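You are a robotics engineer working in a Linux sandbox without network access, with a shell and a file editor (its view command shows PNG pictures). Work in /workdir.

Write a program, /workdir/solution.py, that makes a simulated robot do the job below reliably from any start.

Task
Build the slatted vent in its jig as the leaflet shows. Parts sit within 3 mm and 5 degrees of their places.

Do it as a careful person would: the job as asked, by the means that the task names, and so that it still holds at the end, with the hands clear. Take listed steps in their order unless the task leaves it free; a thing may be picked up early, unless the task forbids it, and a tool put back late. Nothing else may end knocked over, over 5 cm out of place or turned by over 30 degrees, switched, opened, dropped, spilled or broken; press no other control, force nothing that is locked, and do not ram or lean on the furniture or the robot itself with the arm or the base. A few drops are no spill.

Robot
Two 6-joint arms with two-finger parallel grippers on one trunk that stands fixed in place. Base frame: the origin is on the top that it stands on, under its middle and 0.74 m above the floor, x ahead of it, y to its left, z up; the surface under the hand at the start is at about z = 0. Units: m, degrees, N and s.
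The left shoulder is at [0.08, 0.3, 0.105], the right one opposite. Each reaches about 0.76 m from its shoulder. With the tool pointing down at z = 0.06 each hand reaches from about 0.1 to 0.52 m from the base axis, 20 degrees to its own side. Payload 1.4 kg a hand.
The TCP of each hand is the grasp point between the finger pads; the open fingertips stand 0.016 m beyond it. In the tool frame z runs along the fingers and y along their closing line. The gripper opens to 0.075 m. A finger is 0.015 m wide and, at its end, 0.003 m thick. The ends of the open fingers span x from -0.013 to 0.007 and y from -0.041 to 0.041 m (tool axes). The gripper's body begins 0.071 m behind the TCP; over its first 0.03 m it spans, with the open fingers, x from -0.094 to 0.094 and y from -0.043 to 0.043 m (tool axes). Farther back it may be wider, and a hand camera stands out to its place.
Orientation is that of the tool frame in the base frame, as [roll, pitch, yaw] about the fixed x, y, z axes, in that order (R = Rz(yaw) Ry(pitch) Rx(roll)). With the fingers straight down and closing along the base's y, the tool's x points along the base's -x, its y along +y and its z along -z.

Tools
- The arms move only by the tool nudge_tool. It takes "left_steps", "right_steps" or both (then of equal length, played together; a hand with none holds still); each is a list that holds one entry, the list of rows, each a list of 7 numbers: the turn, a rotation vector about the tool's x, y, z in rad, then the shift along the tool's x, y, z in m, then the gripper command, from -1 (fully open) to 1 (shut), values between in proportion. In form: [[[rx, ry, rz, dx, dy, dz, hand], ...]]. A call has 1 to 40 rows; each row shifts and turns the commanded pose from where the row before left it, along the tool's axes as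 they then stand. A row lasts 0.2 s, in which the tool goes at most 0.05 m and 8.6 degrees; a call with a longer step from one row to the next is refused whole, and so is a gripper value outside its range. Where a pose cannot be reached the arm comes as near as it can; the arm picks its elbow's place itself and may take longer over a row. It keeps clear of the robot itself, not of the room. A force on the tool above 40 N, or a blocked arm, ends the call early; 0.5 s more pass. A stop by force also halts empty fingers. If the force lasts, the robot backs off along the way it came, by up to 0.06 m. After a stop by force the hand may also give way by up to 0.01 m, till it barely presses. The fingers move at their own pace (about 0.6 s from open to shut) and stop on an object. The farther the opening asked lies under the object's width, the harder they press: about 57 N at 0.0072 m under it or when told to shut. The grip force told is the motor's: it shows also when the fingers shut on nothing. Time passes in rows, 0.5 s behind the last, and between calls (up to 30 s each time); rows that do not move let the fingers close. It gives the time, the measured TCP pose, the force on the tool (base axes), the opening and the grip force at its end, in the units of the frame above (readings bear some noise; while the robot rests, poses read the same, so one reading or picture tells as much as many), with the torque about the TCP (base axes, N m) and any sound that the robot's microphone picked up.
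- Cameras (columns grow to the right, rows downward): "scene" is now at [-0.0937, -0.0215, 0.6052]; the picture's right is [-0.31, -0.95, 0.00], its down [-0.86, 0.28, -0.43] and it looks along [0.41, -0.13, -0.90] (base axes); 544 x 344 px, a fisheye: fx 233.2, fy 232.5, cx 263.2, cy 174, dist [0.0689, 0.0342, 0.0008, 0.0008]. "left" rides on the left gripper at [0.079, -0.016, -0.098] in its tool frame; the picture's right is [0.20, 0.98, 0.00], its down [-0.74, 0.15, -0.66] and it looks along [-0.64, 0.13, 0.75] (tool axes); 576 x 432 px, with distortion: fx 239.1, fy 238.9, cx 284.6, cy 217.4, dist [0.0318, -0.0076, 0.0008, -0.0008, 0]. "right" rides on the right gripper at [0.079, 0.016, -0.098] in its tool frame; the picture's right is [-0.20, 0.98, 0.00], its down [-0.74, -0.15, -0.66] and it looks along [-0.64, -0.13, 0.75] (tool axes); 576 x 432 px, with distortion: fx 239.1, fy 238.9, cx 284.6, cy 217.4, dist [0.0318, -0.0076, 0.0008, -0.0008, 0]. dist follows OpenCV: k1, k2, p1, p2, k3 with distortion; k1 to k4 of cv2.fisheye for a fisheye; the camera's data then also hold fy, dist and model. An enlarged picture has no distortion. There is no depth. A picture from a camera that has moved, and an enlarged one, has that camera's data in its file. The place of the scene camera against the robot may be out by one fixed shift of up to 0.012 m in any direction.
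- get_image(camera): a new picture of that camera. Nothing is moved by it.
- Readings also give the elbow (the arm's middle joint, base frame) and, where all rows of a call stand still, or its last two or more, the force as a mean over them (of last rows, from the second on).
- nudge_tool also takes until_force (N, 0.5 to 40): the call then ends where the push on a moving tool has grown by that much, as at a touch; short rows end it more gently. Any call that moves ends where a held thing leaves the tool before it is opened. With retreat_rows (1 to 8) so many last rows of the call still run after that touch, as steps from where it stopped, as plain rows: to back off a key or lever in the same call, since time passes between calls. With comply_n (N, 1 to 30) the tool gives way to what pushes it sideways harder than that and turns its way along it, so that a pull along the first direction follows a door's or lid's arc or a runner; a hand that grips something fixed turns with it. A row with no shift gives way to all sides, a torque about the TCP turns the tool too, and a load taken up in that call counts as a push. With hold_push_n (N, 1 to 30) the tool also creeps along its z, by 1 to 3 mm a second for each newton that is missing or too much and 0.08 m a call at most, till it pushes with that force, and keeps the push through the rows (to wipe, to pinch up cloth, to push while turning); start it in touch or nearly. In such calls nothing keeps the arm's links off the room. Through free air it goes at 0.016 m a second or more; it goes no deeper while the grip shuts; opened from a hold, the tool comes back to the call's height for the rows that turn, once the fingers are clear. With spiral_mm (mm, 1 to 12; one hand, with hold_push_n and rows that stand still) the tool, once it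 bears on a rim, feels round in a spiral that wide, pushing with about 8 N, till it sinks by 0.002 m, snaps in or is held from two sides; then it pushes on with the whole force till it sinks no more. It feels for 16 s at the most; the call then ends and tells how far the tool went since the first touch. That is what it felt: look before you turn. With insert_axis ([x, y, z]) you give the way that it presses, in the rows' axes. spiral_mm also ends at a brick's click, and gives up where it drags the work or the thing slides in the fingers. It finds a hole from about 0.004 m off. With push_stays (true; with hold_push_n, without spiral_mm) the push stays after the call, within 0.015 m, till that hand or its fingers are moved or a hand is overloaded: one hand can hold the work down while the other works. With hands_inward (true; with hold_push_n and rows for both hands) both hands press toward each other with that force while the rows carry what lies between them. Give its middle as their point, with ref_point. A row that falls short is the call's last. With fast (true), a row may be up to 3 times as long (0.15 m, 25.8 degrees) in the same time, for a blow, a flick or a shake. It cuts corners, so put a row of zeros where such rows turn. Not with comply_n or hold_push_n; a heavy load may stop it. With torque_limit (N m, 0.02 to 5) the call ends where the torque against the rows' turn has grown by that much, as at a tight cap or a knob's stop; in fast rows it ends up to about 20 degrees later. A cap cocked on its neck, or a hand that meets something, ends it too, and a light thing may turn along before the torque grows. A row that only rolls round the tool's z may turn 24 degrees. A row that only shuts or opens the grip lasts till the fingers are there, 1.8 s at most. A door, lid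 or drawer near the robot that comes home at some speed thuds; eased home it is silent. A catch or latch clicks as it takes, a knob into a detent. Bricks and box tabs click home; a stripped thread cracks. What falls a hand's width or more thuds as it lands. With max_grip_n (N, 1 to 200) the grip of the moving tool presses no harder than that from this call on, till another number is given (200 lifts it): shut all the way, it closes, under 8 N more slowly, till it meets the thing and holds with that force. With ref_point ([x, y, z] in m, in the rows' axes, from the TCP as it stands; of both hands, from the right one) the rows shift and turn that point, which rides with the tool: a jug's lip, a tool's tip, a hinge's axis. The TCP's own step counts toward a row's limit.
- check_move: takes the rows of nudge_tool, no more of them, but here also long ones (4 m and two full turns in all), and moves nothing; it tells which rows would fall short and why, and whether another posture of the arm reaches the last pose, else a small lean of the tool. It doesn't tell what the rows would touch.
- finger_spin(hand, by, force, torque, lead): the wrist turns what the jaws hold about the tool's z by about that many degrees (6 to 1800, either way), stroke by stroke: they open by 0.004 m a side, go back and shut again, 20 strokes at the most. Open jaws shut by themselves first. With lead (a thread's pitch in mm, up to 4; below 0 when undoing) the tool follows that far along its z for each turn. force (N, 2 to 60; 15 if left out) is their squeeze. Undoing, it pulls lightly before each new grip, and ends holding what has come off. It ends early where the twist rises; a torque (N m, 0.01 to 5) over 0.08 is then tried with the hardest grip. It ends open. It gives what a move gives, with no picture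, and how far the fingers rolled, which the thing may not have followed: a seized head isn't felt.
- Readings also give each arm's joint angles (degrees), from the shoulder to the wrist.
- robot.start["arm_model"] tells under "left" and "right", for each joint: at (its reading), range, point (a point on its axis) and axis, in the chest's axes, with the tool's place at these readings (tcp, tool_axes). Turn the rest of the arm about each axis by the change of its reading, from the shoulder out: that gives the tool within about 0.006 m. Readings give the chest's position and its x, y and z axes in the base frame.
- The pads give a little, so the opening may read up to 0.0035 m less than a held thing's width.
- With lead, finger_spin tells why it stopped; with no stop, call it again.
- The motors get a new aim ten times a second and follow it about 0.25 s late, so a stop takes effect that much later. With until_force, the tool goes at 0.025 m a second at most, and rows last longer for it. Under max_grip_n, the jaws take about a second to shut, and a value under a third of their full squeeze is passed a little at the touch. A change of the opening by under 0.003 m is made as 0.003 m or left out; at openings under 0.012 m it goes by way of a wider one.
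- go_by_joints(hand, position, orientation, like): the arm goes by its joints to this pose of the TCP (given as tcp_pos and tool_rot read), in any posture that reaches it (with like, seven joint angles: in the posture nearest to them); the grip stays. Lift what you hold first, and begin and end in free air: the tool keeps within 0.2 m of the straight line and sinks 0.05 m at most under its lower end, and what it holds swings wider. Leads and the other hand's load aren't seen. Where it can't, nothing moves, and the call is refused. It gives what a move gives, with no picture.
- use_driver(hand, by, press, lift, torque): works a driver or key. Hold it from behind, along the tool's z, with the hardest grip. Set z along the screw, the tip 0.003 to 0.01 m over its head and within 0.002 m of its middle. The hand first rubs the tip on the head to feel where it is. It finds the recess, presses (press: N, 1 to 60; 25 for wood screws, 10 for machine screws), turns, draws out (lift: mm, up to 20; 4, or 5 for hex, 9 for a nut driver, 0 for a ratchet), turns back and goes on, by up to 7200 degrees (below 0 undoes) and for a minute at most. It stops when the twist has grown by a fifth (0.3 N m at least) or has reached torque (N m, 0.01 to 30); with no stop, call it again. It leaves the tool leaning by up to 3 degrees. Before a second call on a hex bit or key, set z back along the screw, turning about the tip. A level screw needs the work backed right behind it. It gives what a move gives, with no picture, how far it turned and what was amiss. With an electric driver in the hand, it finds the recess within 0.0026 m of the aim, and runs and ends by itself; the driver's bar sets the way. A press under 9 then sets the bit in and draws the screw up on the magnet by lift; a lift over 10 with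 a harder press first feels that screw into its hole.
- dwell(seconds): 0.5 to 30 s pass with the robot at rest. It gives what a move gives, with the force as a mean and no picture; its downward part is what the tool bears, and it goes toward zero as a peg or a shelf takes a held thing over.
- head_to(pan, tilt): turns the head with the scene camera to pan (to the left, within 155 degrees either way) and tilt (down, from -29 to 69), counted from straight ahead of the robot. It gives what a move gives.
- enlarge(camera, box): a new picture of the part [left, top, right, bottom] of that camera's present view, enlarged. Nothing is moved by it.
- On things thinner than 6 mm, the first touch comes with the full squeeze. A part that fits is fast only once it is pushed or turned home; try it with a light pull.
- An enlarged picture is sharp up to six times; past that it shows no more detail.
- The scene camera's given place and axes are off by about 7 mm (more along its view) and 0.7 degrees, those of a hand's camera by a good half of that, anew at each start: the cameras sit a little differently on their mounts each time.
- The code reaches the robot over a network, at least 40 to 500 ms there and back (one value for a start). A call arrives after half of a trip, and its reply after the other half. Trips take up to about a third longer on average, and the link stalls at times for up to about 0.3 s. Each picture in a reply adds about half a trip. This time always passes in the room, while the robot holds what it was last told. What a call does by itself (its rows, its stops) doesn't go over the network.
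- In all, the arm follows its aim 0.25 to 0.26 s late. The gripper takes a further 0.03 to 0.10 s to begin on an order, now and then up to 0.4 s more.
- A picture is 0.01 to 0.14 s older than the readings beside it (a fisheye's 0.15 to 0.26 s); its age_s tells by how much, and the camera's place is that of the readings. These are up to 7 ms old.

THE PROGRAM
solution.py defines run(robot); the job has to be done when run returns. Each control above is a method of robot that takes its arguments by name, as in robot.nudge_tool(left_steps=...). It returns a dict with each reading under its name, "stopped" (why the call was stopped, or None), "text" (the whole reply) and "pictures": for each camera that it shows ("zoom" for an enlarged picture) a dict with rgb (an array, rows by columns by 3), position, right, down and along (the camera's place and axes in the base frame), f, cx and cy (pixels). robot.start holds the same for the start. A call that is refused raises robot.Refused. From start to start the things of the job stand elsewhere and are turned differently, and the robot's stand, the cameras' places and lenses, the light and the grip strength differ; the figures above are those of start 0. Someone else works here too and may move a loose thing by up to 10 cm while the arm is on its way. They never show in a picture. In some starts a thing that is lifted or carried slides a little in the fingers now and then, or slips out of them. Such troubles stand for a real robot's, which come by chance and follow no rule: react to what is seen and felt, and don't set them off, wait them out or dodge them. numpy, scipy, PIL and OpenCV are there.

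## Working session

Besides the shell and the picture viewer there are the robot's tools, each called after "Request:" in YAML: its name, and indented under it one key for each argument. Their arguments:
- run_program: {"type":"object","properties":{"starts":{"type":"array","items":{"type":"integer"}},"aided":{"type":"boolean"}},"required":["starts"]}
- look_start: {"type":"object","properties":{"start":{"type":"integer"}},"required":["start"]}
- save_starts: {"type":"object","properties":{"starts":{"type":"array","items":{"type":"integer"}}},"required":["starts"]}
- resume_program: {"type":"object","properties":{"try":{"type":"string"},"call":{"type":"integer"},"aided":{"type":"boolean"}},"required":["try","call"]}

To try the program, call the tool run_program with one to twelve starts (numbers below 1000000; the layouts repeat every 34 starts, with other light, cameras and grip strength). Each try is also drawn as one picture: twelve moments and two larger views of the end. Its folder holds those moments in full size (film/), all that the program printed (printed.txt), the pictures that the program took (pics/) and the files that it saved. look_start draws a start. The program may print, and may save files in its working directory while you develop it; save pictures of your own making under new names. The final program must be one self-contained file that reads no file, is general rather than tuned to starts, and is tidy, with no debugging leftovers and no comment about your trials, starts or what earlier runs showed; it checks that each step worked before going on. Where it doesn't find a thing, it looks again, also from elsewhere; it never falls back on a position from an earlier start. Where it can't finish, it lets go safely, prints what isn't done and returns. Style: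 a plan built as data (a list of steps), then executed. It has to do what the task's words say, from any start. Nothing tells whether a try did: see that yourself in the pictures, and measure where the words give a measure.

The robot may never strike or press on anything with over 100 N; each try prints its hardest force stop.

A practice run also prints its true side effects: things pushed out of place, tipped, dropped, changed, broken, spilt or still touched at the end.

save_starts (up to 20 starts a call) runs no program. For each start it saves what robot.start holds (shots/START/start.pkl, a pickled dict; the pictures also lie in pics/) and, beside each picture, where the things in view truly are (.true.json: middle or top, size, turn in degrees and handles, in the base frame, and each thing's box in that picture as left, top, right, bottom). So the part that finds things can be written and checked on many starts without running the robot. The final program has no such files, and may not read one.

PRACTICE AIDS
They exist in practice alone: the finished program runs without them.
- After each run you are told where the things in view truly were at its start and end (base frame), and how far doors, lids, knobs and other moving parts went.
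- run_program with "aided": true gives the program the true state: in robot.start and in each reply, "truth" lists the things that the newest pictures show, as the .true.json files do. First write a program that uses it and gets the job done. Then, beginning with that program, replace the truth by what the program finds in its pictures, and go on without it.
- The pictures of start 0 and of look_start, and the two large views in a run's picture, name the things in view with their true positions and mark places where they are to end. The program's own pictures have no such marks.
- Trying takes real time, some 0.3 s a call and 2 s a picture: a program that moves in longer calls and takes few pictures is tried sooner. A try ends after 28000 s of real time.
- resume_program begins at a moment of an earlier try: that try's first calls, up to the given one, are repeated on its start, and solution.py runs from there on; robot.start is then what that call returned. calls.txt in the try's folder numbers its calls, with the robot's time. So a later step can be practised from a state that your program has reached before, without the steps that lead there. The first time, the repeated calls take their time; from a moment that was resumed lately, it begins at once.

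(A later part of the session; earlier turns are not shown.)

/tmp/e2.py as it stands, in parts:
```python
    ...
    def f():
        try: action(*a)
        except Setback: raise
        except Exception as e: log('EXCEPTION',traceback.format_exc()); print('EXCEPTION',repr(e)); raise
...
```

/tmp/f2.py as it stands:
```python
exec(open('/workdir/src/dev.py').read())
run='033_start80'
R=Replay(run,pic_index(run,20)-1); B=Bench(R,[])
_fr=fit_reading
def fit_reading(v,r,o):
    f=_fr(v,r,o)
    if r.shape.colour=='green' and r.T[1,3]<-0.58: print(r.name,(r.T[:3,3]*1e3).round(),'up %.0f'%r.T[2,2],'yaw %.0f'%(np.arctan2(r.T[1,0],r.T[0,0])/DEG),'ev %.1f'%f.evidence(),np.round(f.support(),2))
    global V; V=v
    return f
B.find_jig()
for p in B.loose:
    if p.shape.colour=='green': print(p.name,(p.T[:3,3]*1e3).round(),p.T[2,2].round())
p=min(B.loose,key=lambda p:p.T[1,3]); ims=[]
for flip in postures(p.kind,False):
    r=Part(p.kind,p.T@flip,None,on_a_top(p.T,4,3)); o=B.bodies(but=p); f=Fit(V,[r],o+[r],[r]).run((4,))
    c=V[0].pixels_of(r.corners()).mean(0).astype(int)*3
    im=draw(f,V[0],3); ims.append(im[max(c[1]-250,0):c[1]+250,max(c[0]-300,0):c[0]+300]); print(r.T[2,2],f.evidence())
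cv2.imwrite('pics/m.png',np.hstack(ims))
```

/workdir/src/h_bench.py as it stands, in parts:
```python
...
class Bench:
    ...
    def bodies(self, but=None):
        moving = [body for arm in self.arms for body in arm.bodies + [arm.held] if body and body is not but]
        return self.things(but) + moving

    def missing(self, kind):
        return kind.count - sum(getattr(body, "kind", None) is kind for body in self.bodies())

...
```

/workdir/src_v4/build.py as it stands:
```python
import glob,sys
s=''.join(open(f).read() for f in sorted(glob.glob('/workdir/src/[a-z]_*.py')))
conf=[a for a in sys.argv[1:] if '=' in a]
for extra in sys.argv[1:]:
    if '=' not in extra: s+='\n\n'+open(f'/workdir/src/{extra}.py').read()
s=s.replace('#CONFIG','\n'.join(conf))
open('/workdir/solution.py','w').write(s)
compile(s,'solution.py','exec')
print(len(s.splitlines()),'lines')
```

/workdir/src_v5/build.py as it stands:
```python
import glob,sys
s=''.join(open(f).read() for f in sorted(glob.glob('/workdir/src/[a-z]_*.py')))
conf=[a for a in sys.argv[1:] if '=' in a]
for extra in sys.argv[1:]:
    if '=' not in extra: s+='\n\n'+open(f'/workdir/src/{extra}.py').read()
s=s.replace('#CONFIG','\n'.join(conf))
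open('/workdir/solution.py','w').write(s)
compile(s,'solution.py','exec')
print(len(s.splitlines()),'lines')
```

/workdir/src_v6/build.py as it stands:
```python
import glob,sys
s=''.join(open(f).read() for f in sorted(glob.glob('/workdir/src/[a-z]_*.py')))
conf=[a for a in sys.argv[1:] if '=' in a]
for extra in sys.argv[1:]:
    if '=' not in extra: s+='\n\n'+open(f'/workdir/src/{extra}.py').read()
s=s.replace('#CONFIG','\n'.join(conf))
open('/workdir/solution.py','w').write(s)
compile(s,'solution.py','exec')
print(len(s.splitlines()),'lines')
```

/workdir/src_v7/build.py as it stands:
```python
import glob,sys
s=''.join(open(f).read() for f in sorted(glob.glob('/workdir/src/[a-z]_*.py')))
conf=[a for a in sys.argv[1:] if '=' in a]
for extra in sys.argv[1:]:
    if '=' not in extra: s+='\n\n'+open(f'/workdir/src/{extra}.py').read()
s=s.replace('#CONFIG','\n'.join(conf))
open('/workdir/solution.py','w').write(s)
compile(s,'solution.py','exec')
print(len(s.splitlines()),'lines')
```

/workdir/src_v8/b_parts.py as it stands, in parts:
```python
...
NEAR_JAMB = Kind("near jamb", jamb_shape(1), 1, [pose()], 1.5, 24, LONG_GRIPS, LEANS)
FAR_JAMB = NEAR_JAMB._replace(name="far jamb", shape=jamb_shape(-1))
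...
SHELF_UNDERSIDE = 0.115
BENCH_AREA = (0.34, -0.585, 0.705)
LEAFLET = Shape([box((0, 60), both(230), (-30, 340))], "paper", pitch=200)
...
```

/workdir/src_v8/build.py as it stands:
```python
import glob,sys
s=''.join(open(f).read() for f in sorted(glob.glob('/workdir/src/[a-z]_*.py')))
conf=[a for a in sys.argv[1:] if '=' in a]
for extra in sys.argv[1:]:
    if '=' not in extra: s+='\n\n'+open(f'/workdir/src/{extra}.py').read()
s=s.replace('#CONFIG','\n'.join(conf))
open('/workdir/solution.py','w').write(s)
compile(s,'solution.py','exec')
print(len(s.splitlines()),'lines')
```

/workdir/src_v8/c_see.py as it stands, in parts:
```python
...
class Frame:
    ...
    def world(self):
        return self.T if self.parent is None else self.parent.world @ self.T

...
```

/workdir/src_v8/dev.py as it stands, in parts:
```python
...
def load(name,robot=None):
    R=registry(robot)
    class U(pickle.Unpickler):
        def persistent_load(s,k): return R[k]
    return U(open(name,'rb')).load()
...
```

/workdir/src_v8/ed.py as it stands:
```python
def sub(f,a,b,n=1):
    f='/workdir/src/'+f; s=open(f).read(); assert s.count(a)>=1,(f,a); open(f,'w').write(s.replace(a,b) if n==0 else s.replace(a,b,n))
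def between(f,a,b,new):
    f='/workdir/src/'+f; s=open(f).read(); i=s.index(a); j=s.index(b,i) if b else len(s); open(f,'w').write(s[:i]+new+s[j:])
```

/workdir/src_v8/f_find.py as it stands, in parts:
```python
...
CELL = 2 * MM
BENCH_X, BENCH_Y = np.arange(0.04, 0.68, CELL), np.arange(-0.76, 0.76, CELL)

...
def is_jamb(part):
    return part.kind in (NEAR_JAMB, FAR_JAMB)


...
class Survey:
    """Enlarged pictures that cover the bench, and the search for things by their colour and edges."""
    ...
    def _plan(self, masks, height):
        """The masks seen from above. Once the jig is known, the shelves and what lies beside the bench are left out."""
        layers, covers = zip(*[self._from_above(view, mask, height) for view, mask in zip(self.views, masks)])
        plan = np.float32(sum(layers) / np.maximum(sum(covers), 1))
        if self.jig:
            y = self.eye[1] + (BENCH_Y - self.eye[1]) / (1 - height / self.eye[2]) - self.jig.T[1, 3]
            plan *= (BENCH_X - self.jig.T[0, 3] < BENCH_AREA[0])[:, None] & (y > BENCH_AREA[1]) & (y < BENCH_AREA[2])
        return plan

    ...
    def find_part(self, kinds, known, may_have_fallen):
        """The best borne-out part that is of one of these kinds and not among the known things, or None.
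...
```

View /workdir/pics/m.png

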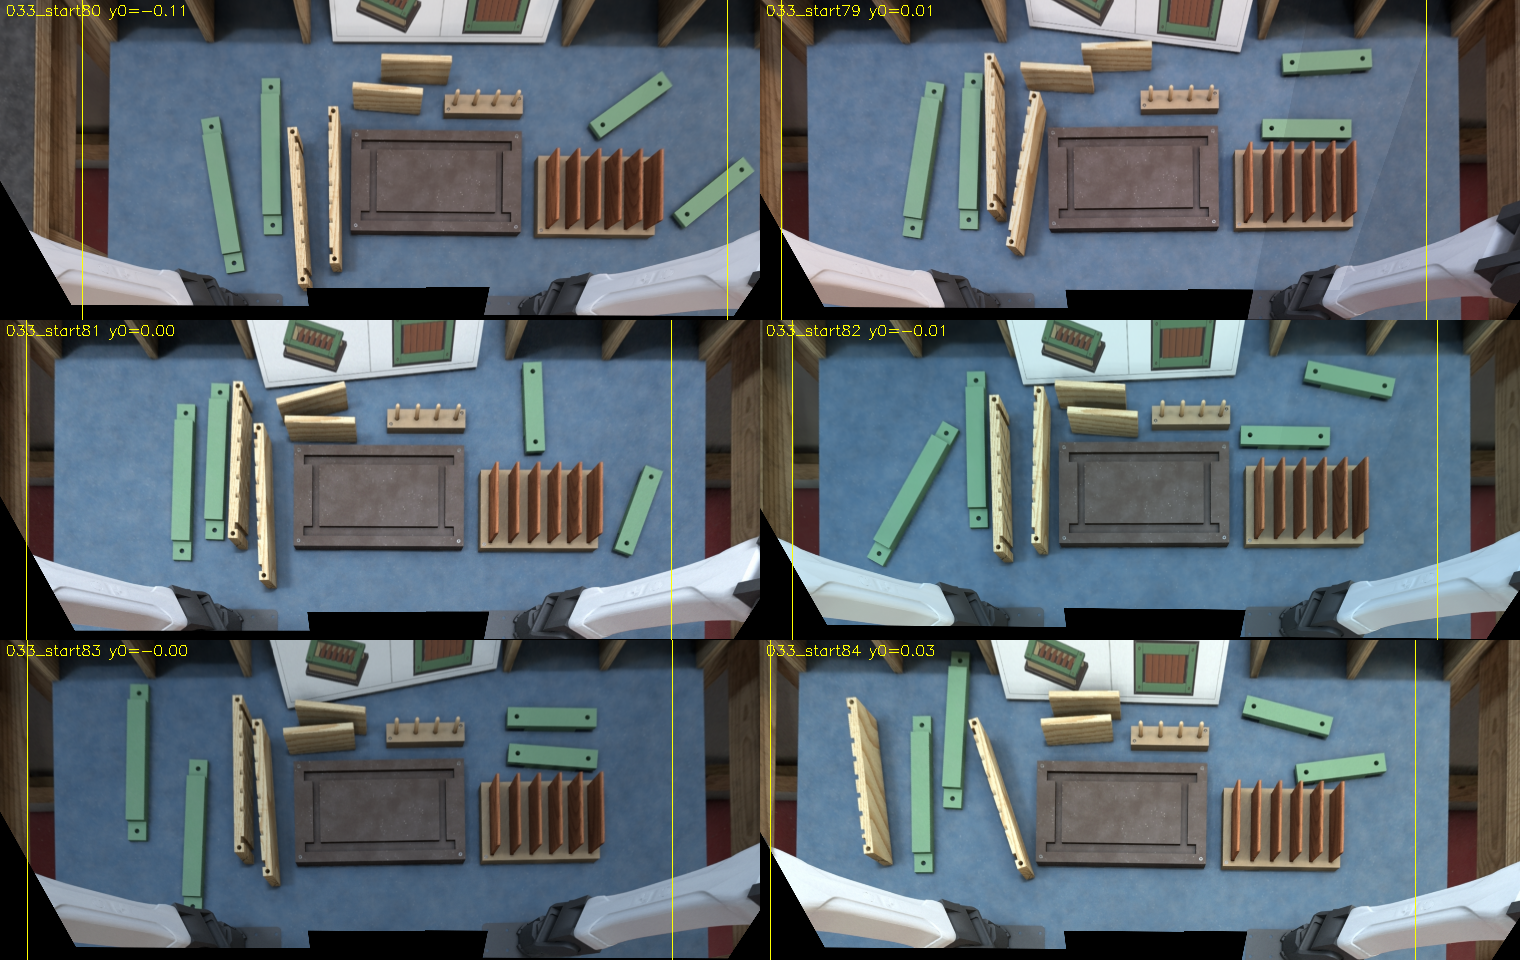

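```bash
cd /workdir; grep -n "BENCH_AREA" src/*.py; python3 - <<'E'
exec(open('/workdir/src/ed.py').read())
sub('b_parts.py','BENCH_AREA = (0.34, -0.585, 0.705)','BENCH_BEHIND, BENCH_ASIDE = 0.34, 0.648')
sub('f_find.py','''plan *= (BENCH_X - self.jig.T[0, 3] < BENCH_AREA[0])[:, None] & (y > BENCH_AREA[1]) & (y < BENCH_AREA[2])''','''plan *= (BENCH_X - self.jig.T[0, 3] < BENCH_BEHIND)[:, None] & (np.abs(y) < BENCH_ASIDE)''')
sub('f_find.py','np.arange(-0.76, 0.76, CELL)','np.arange(-0.78, 0.78, CELL)')
E
sed -n 72,82p src/b_parts.py >/dev/null; grep -n "The bench's two shelves" -A9 src/b_parts.py; python3 /tmp/f2.py | tail -12; cat /tmp/j8.py; cat /tmp/s9.py
```

```text
src/b_parts.py:101:BENCH_AREA = (0.34, -0.585, 0.705)
src/f_find.py:130:            plan *= (BENCH_X - self.jig.T[0, 3] < BENCH_AREA[0])[:, None] & (y > BENCH_AREA[1]) & (y < BENCH_AREA[2])
96:# The bench's two shelves, from the jig; and the leaflet, from the middle of its foot.
97-SHELF_BOARDS = [((248, 657), (115, 132))] + [(ys, (0, 115)) for ys in ((248, 266), (441, 459), (637, 657))]
98-SHELVES = [Shape([box((281, 530), side * np.array(ys), zs)], "pine", pitch=200)
99-           for side in (-1, 1) for ys, zs in SHELF_BOARDS]
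100-SHELF_UNDERSIDE = 0.115
101-BENCH_BEHIND, BENCH_ASIDE = 0.34, 0.648
102-LEAFLET = Shape([box((0, 60), both(230), (-30, 340))], "paper", pitch=200)
103-LEAFLET_LEAN = 23
104-
105-
short facing [ 288. -657.    6.] up 1 yaw 129 ev 79.6 [  0.84 148.  ]
short facing [ 287. -658.    6.] up -1 yaw 129 ev 35.8 [  0.55 146.  ]
short facing [ 288. -657.    6.] up 1 yaw 129 ev 79.1 [  0.83 148.  ]
short facing [ 287. -658.    6.] up -1 yaw 129 ev 34.7 [  0.54 146.  ]
short facing [ 288. -657.    6.] up 1 yaw 129 ev 79.7 [  0.84 148.  ]
short facing [ 288. -658.    6.] up -1 yaw 129 ev 34.9 [  0.54 146.  ]
long facing [362. 213.   6.] 1.0
long facing [285. 311.   6.] 1.0
short facing [ 460. -494.    6.] 1.0
short facing [ 288. -657.    6.] 1.0
0.9999999998557683 79.61332752678025
-0.9999999999123561 35.74573445356473
# re-finds the dropped part in the first survey after each drop; compares with the truth of the next looks
exec(open('/workdir/src/dev.py').read())
import re
def cases():
    for f in sorted(glob.glob('/workdir/runs/02[89]*/log.txt')):
        run=f.split('/')[-2]; L=open(f).read().splitlines(); name=None; armed=False
        for l in L:
            if ' PICK ' in l and not armed: name=l.split('PICK ')[1].split(' at ')[0]
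            if 'INJECT' in l: armed=True
            if armed and 'SURVEY' in l: armed=False; yield run,int(l.split()[0]),name
for run,c,name in list(cases())[int(sys.argv[1])::2]:
    B,views=load(f'runs/{run}/survey_{c}.pkl'); kind=[k for k in KIT if k.name==name][0]
    y0=min((.05,0,-.05,-.1),key=lambda y:abs(y-B.jig.T[1,3])); TT=pose((.312,y0,0))@inv(B.jig.T)
    kinds=look_alikes(kind); gone=[p for p in B.loose if p.kind in kinds and p.parent is None]
    B.loose=[p for p in B.loose if p not in gone]; S=Survey(views,[],B.jig); found=[]
    while p:=S.find_part([k for k in kinds if B.missing(k)>0],B.bodies(),True): B.loose.append(p); found.append(p)
    js=sorted(f for f in glob.glob(f'runs/{run}/lk/*.json') if int(f[-9:-5])>c)[:1]
    truth=[t for f in js for t in json.load(open(f)) if any(k.name in t['name'] for k in kinds)]
    out=[]
    for p in found:
        w=(TT@p.world); t=min(truth,key=lambda t:np.linalg.norm(t['centre']-w[:3,3]),default=None)
        if t is None or np.linalg.norm(t['centre']-w[:3,3])>0.06: out.append('?'); continue
        tilt=np.degrees(np.arccos(w[2,2])); dt=min(abs(tilt-t['tilt']),abs(180-tilt-t['tilt']) if kind in(SLAT,BOARD,DOWEL) else 999)
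        e=np.linalg.norm(t['centre']-w[:3,3])*1e3
        out.append('%.0fmm/%.0fdeg%s%s'%(e,dt,'' if p.name in t['name'] else ' KIND',' BAD' if e>7 or dt>20 else ''))
    print(run,c,name,'missing',sum(B.missing(k) for k in kinds),out,flush=True)
# first surveys again, against the earlier result
exec(open('/workdir/src/dev.py').read())
for run in sys.argv[1:]:
    d=f'/workdir/runs/{run}'
    B,views=load(sorted(glob.glob(d+'/survey_*.pkl'),key=lambda f:int(f.split('_')[-1][:-4]))[0])
    for k in KIT: k.shape.holes=k.shape.holes
    old=B.loose; oldf=list(B.fixtures); B.loose=[]; B.fixtures=[f for f in B.fixtures if f.name not in(RACK.name,BLOCK.name)]
    B.zoom=None; t=time.time(); S=Survey(views,[],None); j=S.find_fixture('jig',JIG,[]); S.jig=B.jig; B.find_missing(S,False)
    bad=[(p.name,(p.world[:3,3]*1e3).round().tolist()) for p in B.loose if not any(q.kind is p.kind and is_near(p.kind,p.world,q.world,2,2) for q in old)]
    print(run,'%.0fs'%(time.time()-t),'jig %.1f'%(apart(j[0].T,B.jig.T)[0]*1e3),len(B.loose),bad,flush=True)
```

```bash
cd /workdir; sed -i 's/^BENCH_BEHIND, BENCH_ASIDE = 0.34, 0.648/BENCH_BEHIND, BENCH_ASIDE = 0.34, 0.655/' src/b_parts.py; (timeout 570 python3 /tmp/j8.py 0 > /tmp/j8_0.txt 2>&1 & timeout 570 python3 /tmp/j8.py 1 > /tmp/j8_1.txt 2>&1; wait); cat /tmp/j8_0.txt /tmp/j8_1.txt | sort > /tmp/fall_after3.txt; wc -l /tmp/fall_after3.txt /tmp/fall_after2.txt; diff <(sort /tmp/fall_after2.txt) /tmp/fall_after3.txt
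```

```text
  45 /tmp/fall_after3.txt
  45 /tmp/fall_after2.txt
  90 total
7c7
< 028_start57 109 far jamb missing 1 []
---
> 028_start57 109 far jamb missing 0 ['4mm/1deg']
17,18c17,18
< 028_start62 318 slat missing 0 ['3mm/1deg']
< 028_start63 215 end board missing 0 ['10mm/1deg BAD']
---
> 028_start62 318 slat missing 0 ['2mm/1deg']
> 028_start63 215 end board missing 0 ['11mm/1deg BAD']
38c38
< 029_start52 60 near jamb missing 0 ['1mm/0deg', '0mm/0deg']
---
> 029_start52 60 near jamb missing 0 ['1mm/0deg', '1mm/0deg']
41c41
< 029_start55 58 near jamb missing 0 ['1mm/0deg', '4mm/3deg']
---
> 029_start55 58 near jamb missing 0 ['1mm/0deg', '4mm/2deg']
```

```bash
cd /workdir; R=($(ls runs | grep -E '^(020|021|022|024|028)_')); echo ${#R[@]}; (timeout 570 python3 /tmp/s9.py ${R[@]:0:30} > /tmp/s9_0.txt 2>&1 & timeout 570 python3 /tmp/s9.py ${R[@]:30} > /tmp/s9_1.txt 2>&1; wait); cat /tmp/s9_0.txt /tmp/s9_1.txt | cut -c1-200
```

```text
60
020_start0 43s jig 0.0 18 []
020_start1 33s jig 0.0 18 []
020_start12 38s jig 0.0 18 []
020_start14 41s jig 0.0 18 []
020_start15 37s jig 0.0 18 []
020_start16 39s jig 0.0 18 []
020_start17 43s jig 0.0 18 []
020_start18 44s jig 0.0 18 []
020_start4 42s jig 0.0 18 []
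020_start6 43s jig 0.0 18 []
020_start7 43s jig 0.0 18 []
020_start9 42s jig 0.0 18 []
021_start10 46s jig 0.0 18 []
022_start40 38s jig 0.0 18 []
022_start41 32s jig 0.0 18 []
022_start42 38s jig 0.0 18 []
022_start43 37s jig 0.0 18 []
022_start44 41s jig 0.0 18 []
022_start45 42s jig 0.0 18 []
024_start35 44s jig 0.0 18 []
024_start46 42s jig 0.0 18 [('near jamb', [289.0, 92.0, 23.0])]
024_start47 44s jig 0.0 18 []
024_start48 43s jig 0.0 18 []
024_start49 43s jig 0.0 18 []
024_start50 42s jig 0.0 18 []
024_start51 44s jig 0.0 18 []
```

```bash
cd /workdir; cat > /tmp/s10.py <<'E'
exec(open('/workdir/src/dev.py').read())
d='/workdir/runs/024_start46'
B,views=load(sorted(glob.glob(d+'/survey_*.pkl'),key=lambda f:int(f.split('_')[-1][:-4]))[0])
def show(L):
    for p in L:
        if is_jamb(p): print(p.name,(p.world[:3,3]*1e3).round(1),p.world[:3,0].round(2),p.world[2,2].round())
show(B.loose); B.loose=[]; S=Survey(views,[],B.jig)
while p:=S.find_part([k for k in (NEAR_JAMB,FAR_JAMB) if B.missing(k)>0],B.bodies(),False): B.loose.append(p)
show(B.loose)
E
python3 /tmp/s10.py; grep -n "jamb" runs/024_start46/log.txt | head -8 | cut -c1-220; grep -n "look" runs/024_start46/log.txt | sed -n 5,9p | cut -c1-220
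```

```text
far jamb [250.5 159.6  23. ] [1.   0.07 0.  ] 1.0
near jamb [288.9  92.4  23. ] [1.   0.01 0.  ] 1.0
far jamb [250.5 159.6  23. ] [1.   0.07 0.  ] 1.0
11:  23    43 SURVEY missing {'near jamb': 1} jig [ 315.02 -102.28] []
23:  38    99  SURVEY missing {'near jamb': 1} jig [ 315.02 -102.28] []
27:  42   111 ==== STEP near jamb real 134s
28:  42   111 PICK near jamb at [289.  92.  23.] up [-0. -0.  1.] left cost 0.5 z [ 0.17  0.   -0.98] tip [ 0.  0. -0.] tilt 0 open 38 short 0
69:  87   174  SEATED near jamb out 0.3 est-true [-0.2 -0.4  0.2] y-90.0 t0 [ -0.0  -0.4   0.2|-0.01 -0.43 -0.06]
70:  87   174 ==== STEP far jamb real 197s
71:  87   174 PICK far jamb at [251. 160.  23.] up [0. 0. 1.] right cost 0.7 z [ 0.17 -0.   -0.98] tip [ 0.  0. -0.] tilt 0 open 38 short 0
105: 123   242  SEATED far jamb out 0.4 est-true [ 0.6  0.3 -0.2] y-90.0 t0 [  0.4   0.3  -0.2| 0.14 -1.27  0.21]
25:  41   111  look l inn [ -1.9   0.8  -0.6|-0.00 -0.46 -0.17] sup 0.64/659
30:  44   118  look l inn [ -0.1   0.9  -0.5|-0.08  0.22  0.06] sup 0.68/1128 part 0.76/166 [  1.0   0.5 -73.2|-0.46 -0.28  0.09] est-true [0.4 0.6 0. ] y1.0 t0
32:  46   120  look l inn [  0.4   0.4  -0.3|-0.03  0.17  0.10] sup 0.65/1023 part 0.77/152 [ -8.0   6.8 -36.4| 4.60  5.33 -0.04] est-true [0.4 0.7 0. ] y1.0 t0
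34:  48   123  look l inn [  0.1   0.1  -0.1| 0.02 -0.02 -0.01] sup 0.65/1021 part 0.77/151 [-10.9   7.9 -36.4| 4.91  5.76  0.05] est-true [0.4 0.8 0. ] y1.0 t0
36:  50   127  look l inn [ -0.5  -0.1  -0.3| 0.06 -0.07 -0.01] sup 0.63/799 part 0.79/149 [ -1.0  -1.0   0.3|-0.14  0.20 -0.08] est-true [0.4 0.5 0. ] y1.0 t0
```

```bash
cd /workdir; python3 src/build.py; python3 /tmp/un.py; awk 'length>120' solution.py | wc -l; wc -l solution.py; python3 -c "import ast;ast.parse(open('solution.py').read())"; rm -rf src_v9; cp -r src src_v9; cp solution.py /tmp/solution_v9.py; diff /tmp/solution_v8.py solution.py | head -80
```

```text
2517 lines
0
2517 solution.py
307c307
< BENCH_AREA = (0.34, -0.585, 0.705)
---
> BENCH_BEHIND, BENCH_ASIDE = 0.34, 0.655
978c978
< BENCH_X, BENCH_Y = np.arange(0.04, 0.68, CELL), np.arange(-0.76, 0.76, CELL)
---
> BENCH_X, BENCH_Y = np.arange(0.04, 0.68, CELL), np.arange(-0.78, 0.78, CELL)
1102c1102
<             plan *= (BENCH_X - self.jig.T[0, 3] < BENCH_AREA[0])[:, None] & (y > BENCH_AREA[1]) & (y < BENCH_AREA[2])
---
>             plan *= (BENCH_X - self.jig.T[0, 3] < BENCH_BEHIND)[:, None] & (np.abs(y) < BENCH_ASIDE)
1613c1613
<         """Makes sure that a jamb is the one it was taken for, and that way round; else takes it for what it is."""
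---
>         """Makes sure that a part is the one it was taken for, and that way round; else takes it for what it is."""
1615c1615
<             return kind is part.kind and flip is BOX_TURNS[0]
---
>             return kind is part.kind and flip is flips[0]
1619c1619,1622
<             return (fit_reading(views, reading, others).evidence() + 1.5 * shading(views, reading, others, due=0.33)
---
>             edges = fit_reading(views, reading, others).evidence()
>             if not is_jamb(part):
>                 return edges + 5 * is_unchanged(kind, flip)
>             return (edges + 1.5 * shading(views, reading, others, due=0.33)
1622c1625,1626
<         if not is_jamb(part):
---
>         flips, others = postures(part.kind, False), self.bodies(but=part)
>         if len(flips) == 1:
1624d1627
<         others = self.bodies(but=part)
1626,1632c1629,1638
<         kind, flip = max(itertools.product(kinds, BOX_TURNS), key=lambda reading: evidence(*reading))
<         if not is_unchanged(kind, flip):
<             self.loose = [other for other in self.loose if other is part or other.kind is not kind]
<             if self.seated.pop(part.name, None):
<                 self.loose.append(part)
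<             part.reread(kind, flip)
<             raise Setback(f"the {part.name} had been misread")
---
>         kind, flip = max(itertools.product(kinds, flips), key=lambda reading: evidence(*reading))
>         if is_unchanged(kind, flip):
>             return
>         if kind is not part.kind:
>             self.loose = [other for other in self.loose if other.kind is not kind]
>         if part in self.seated.values():
>             self.seated = {name: other for name, other in self.seated.items() if other is not part}
>             self.loose.append(part)
>         part.reread(kind, flip)
>         raise Setback(f"the {part.name} had been misread")
```

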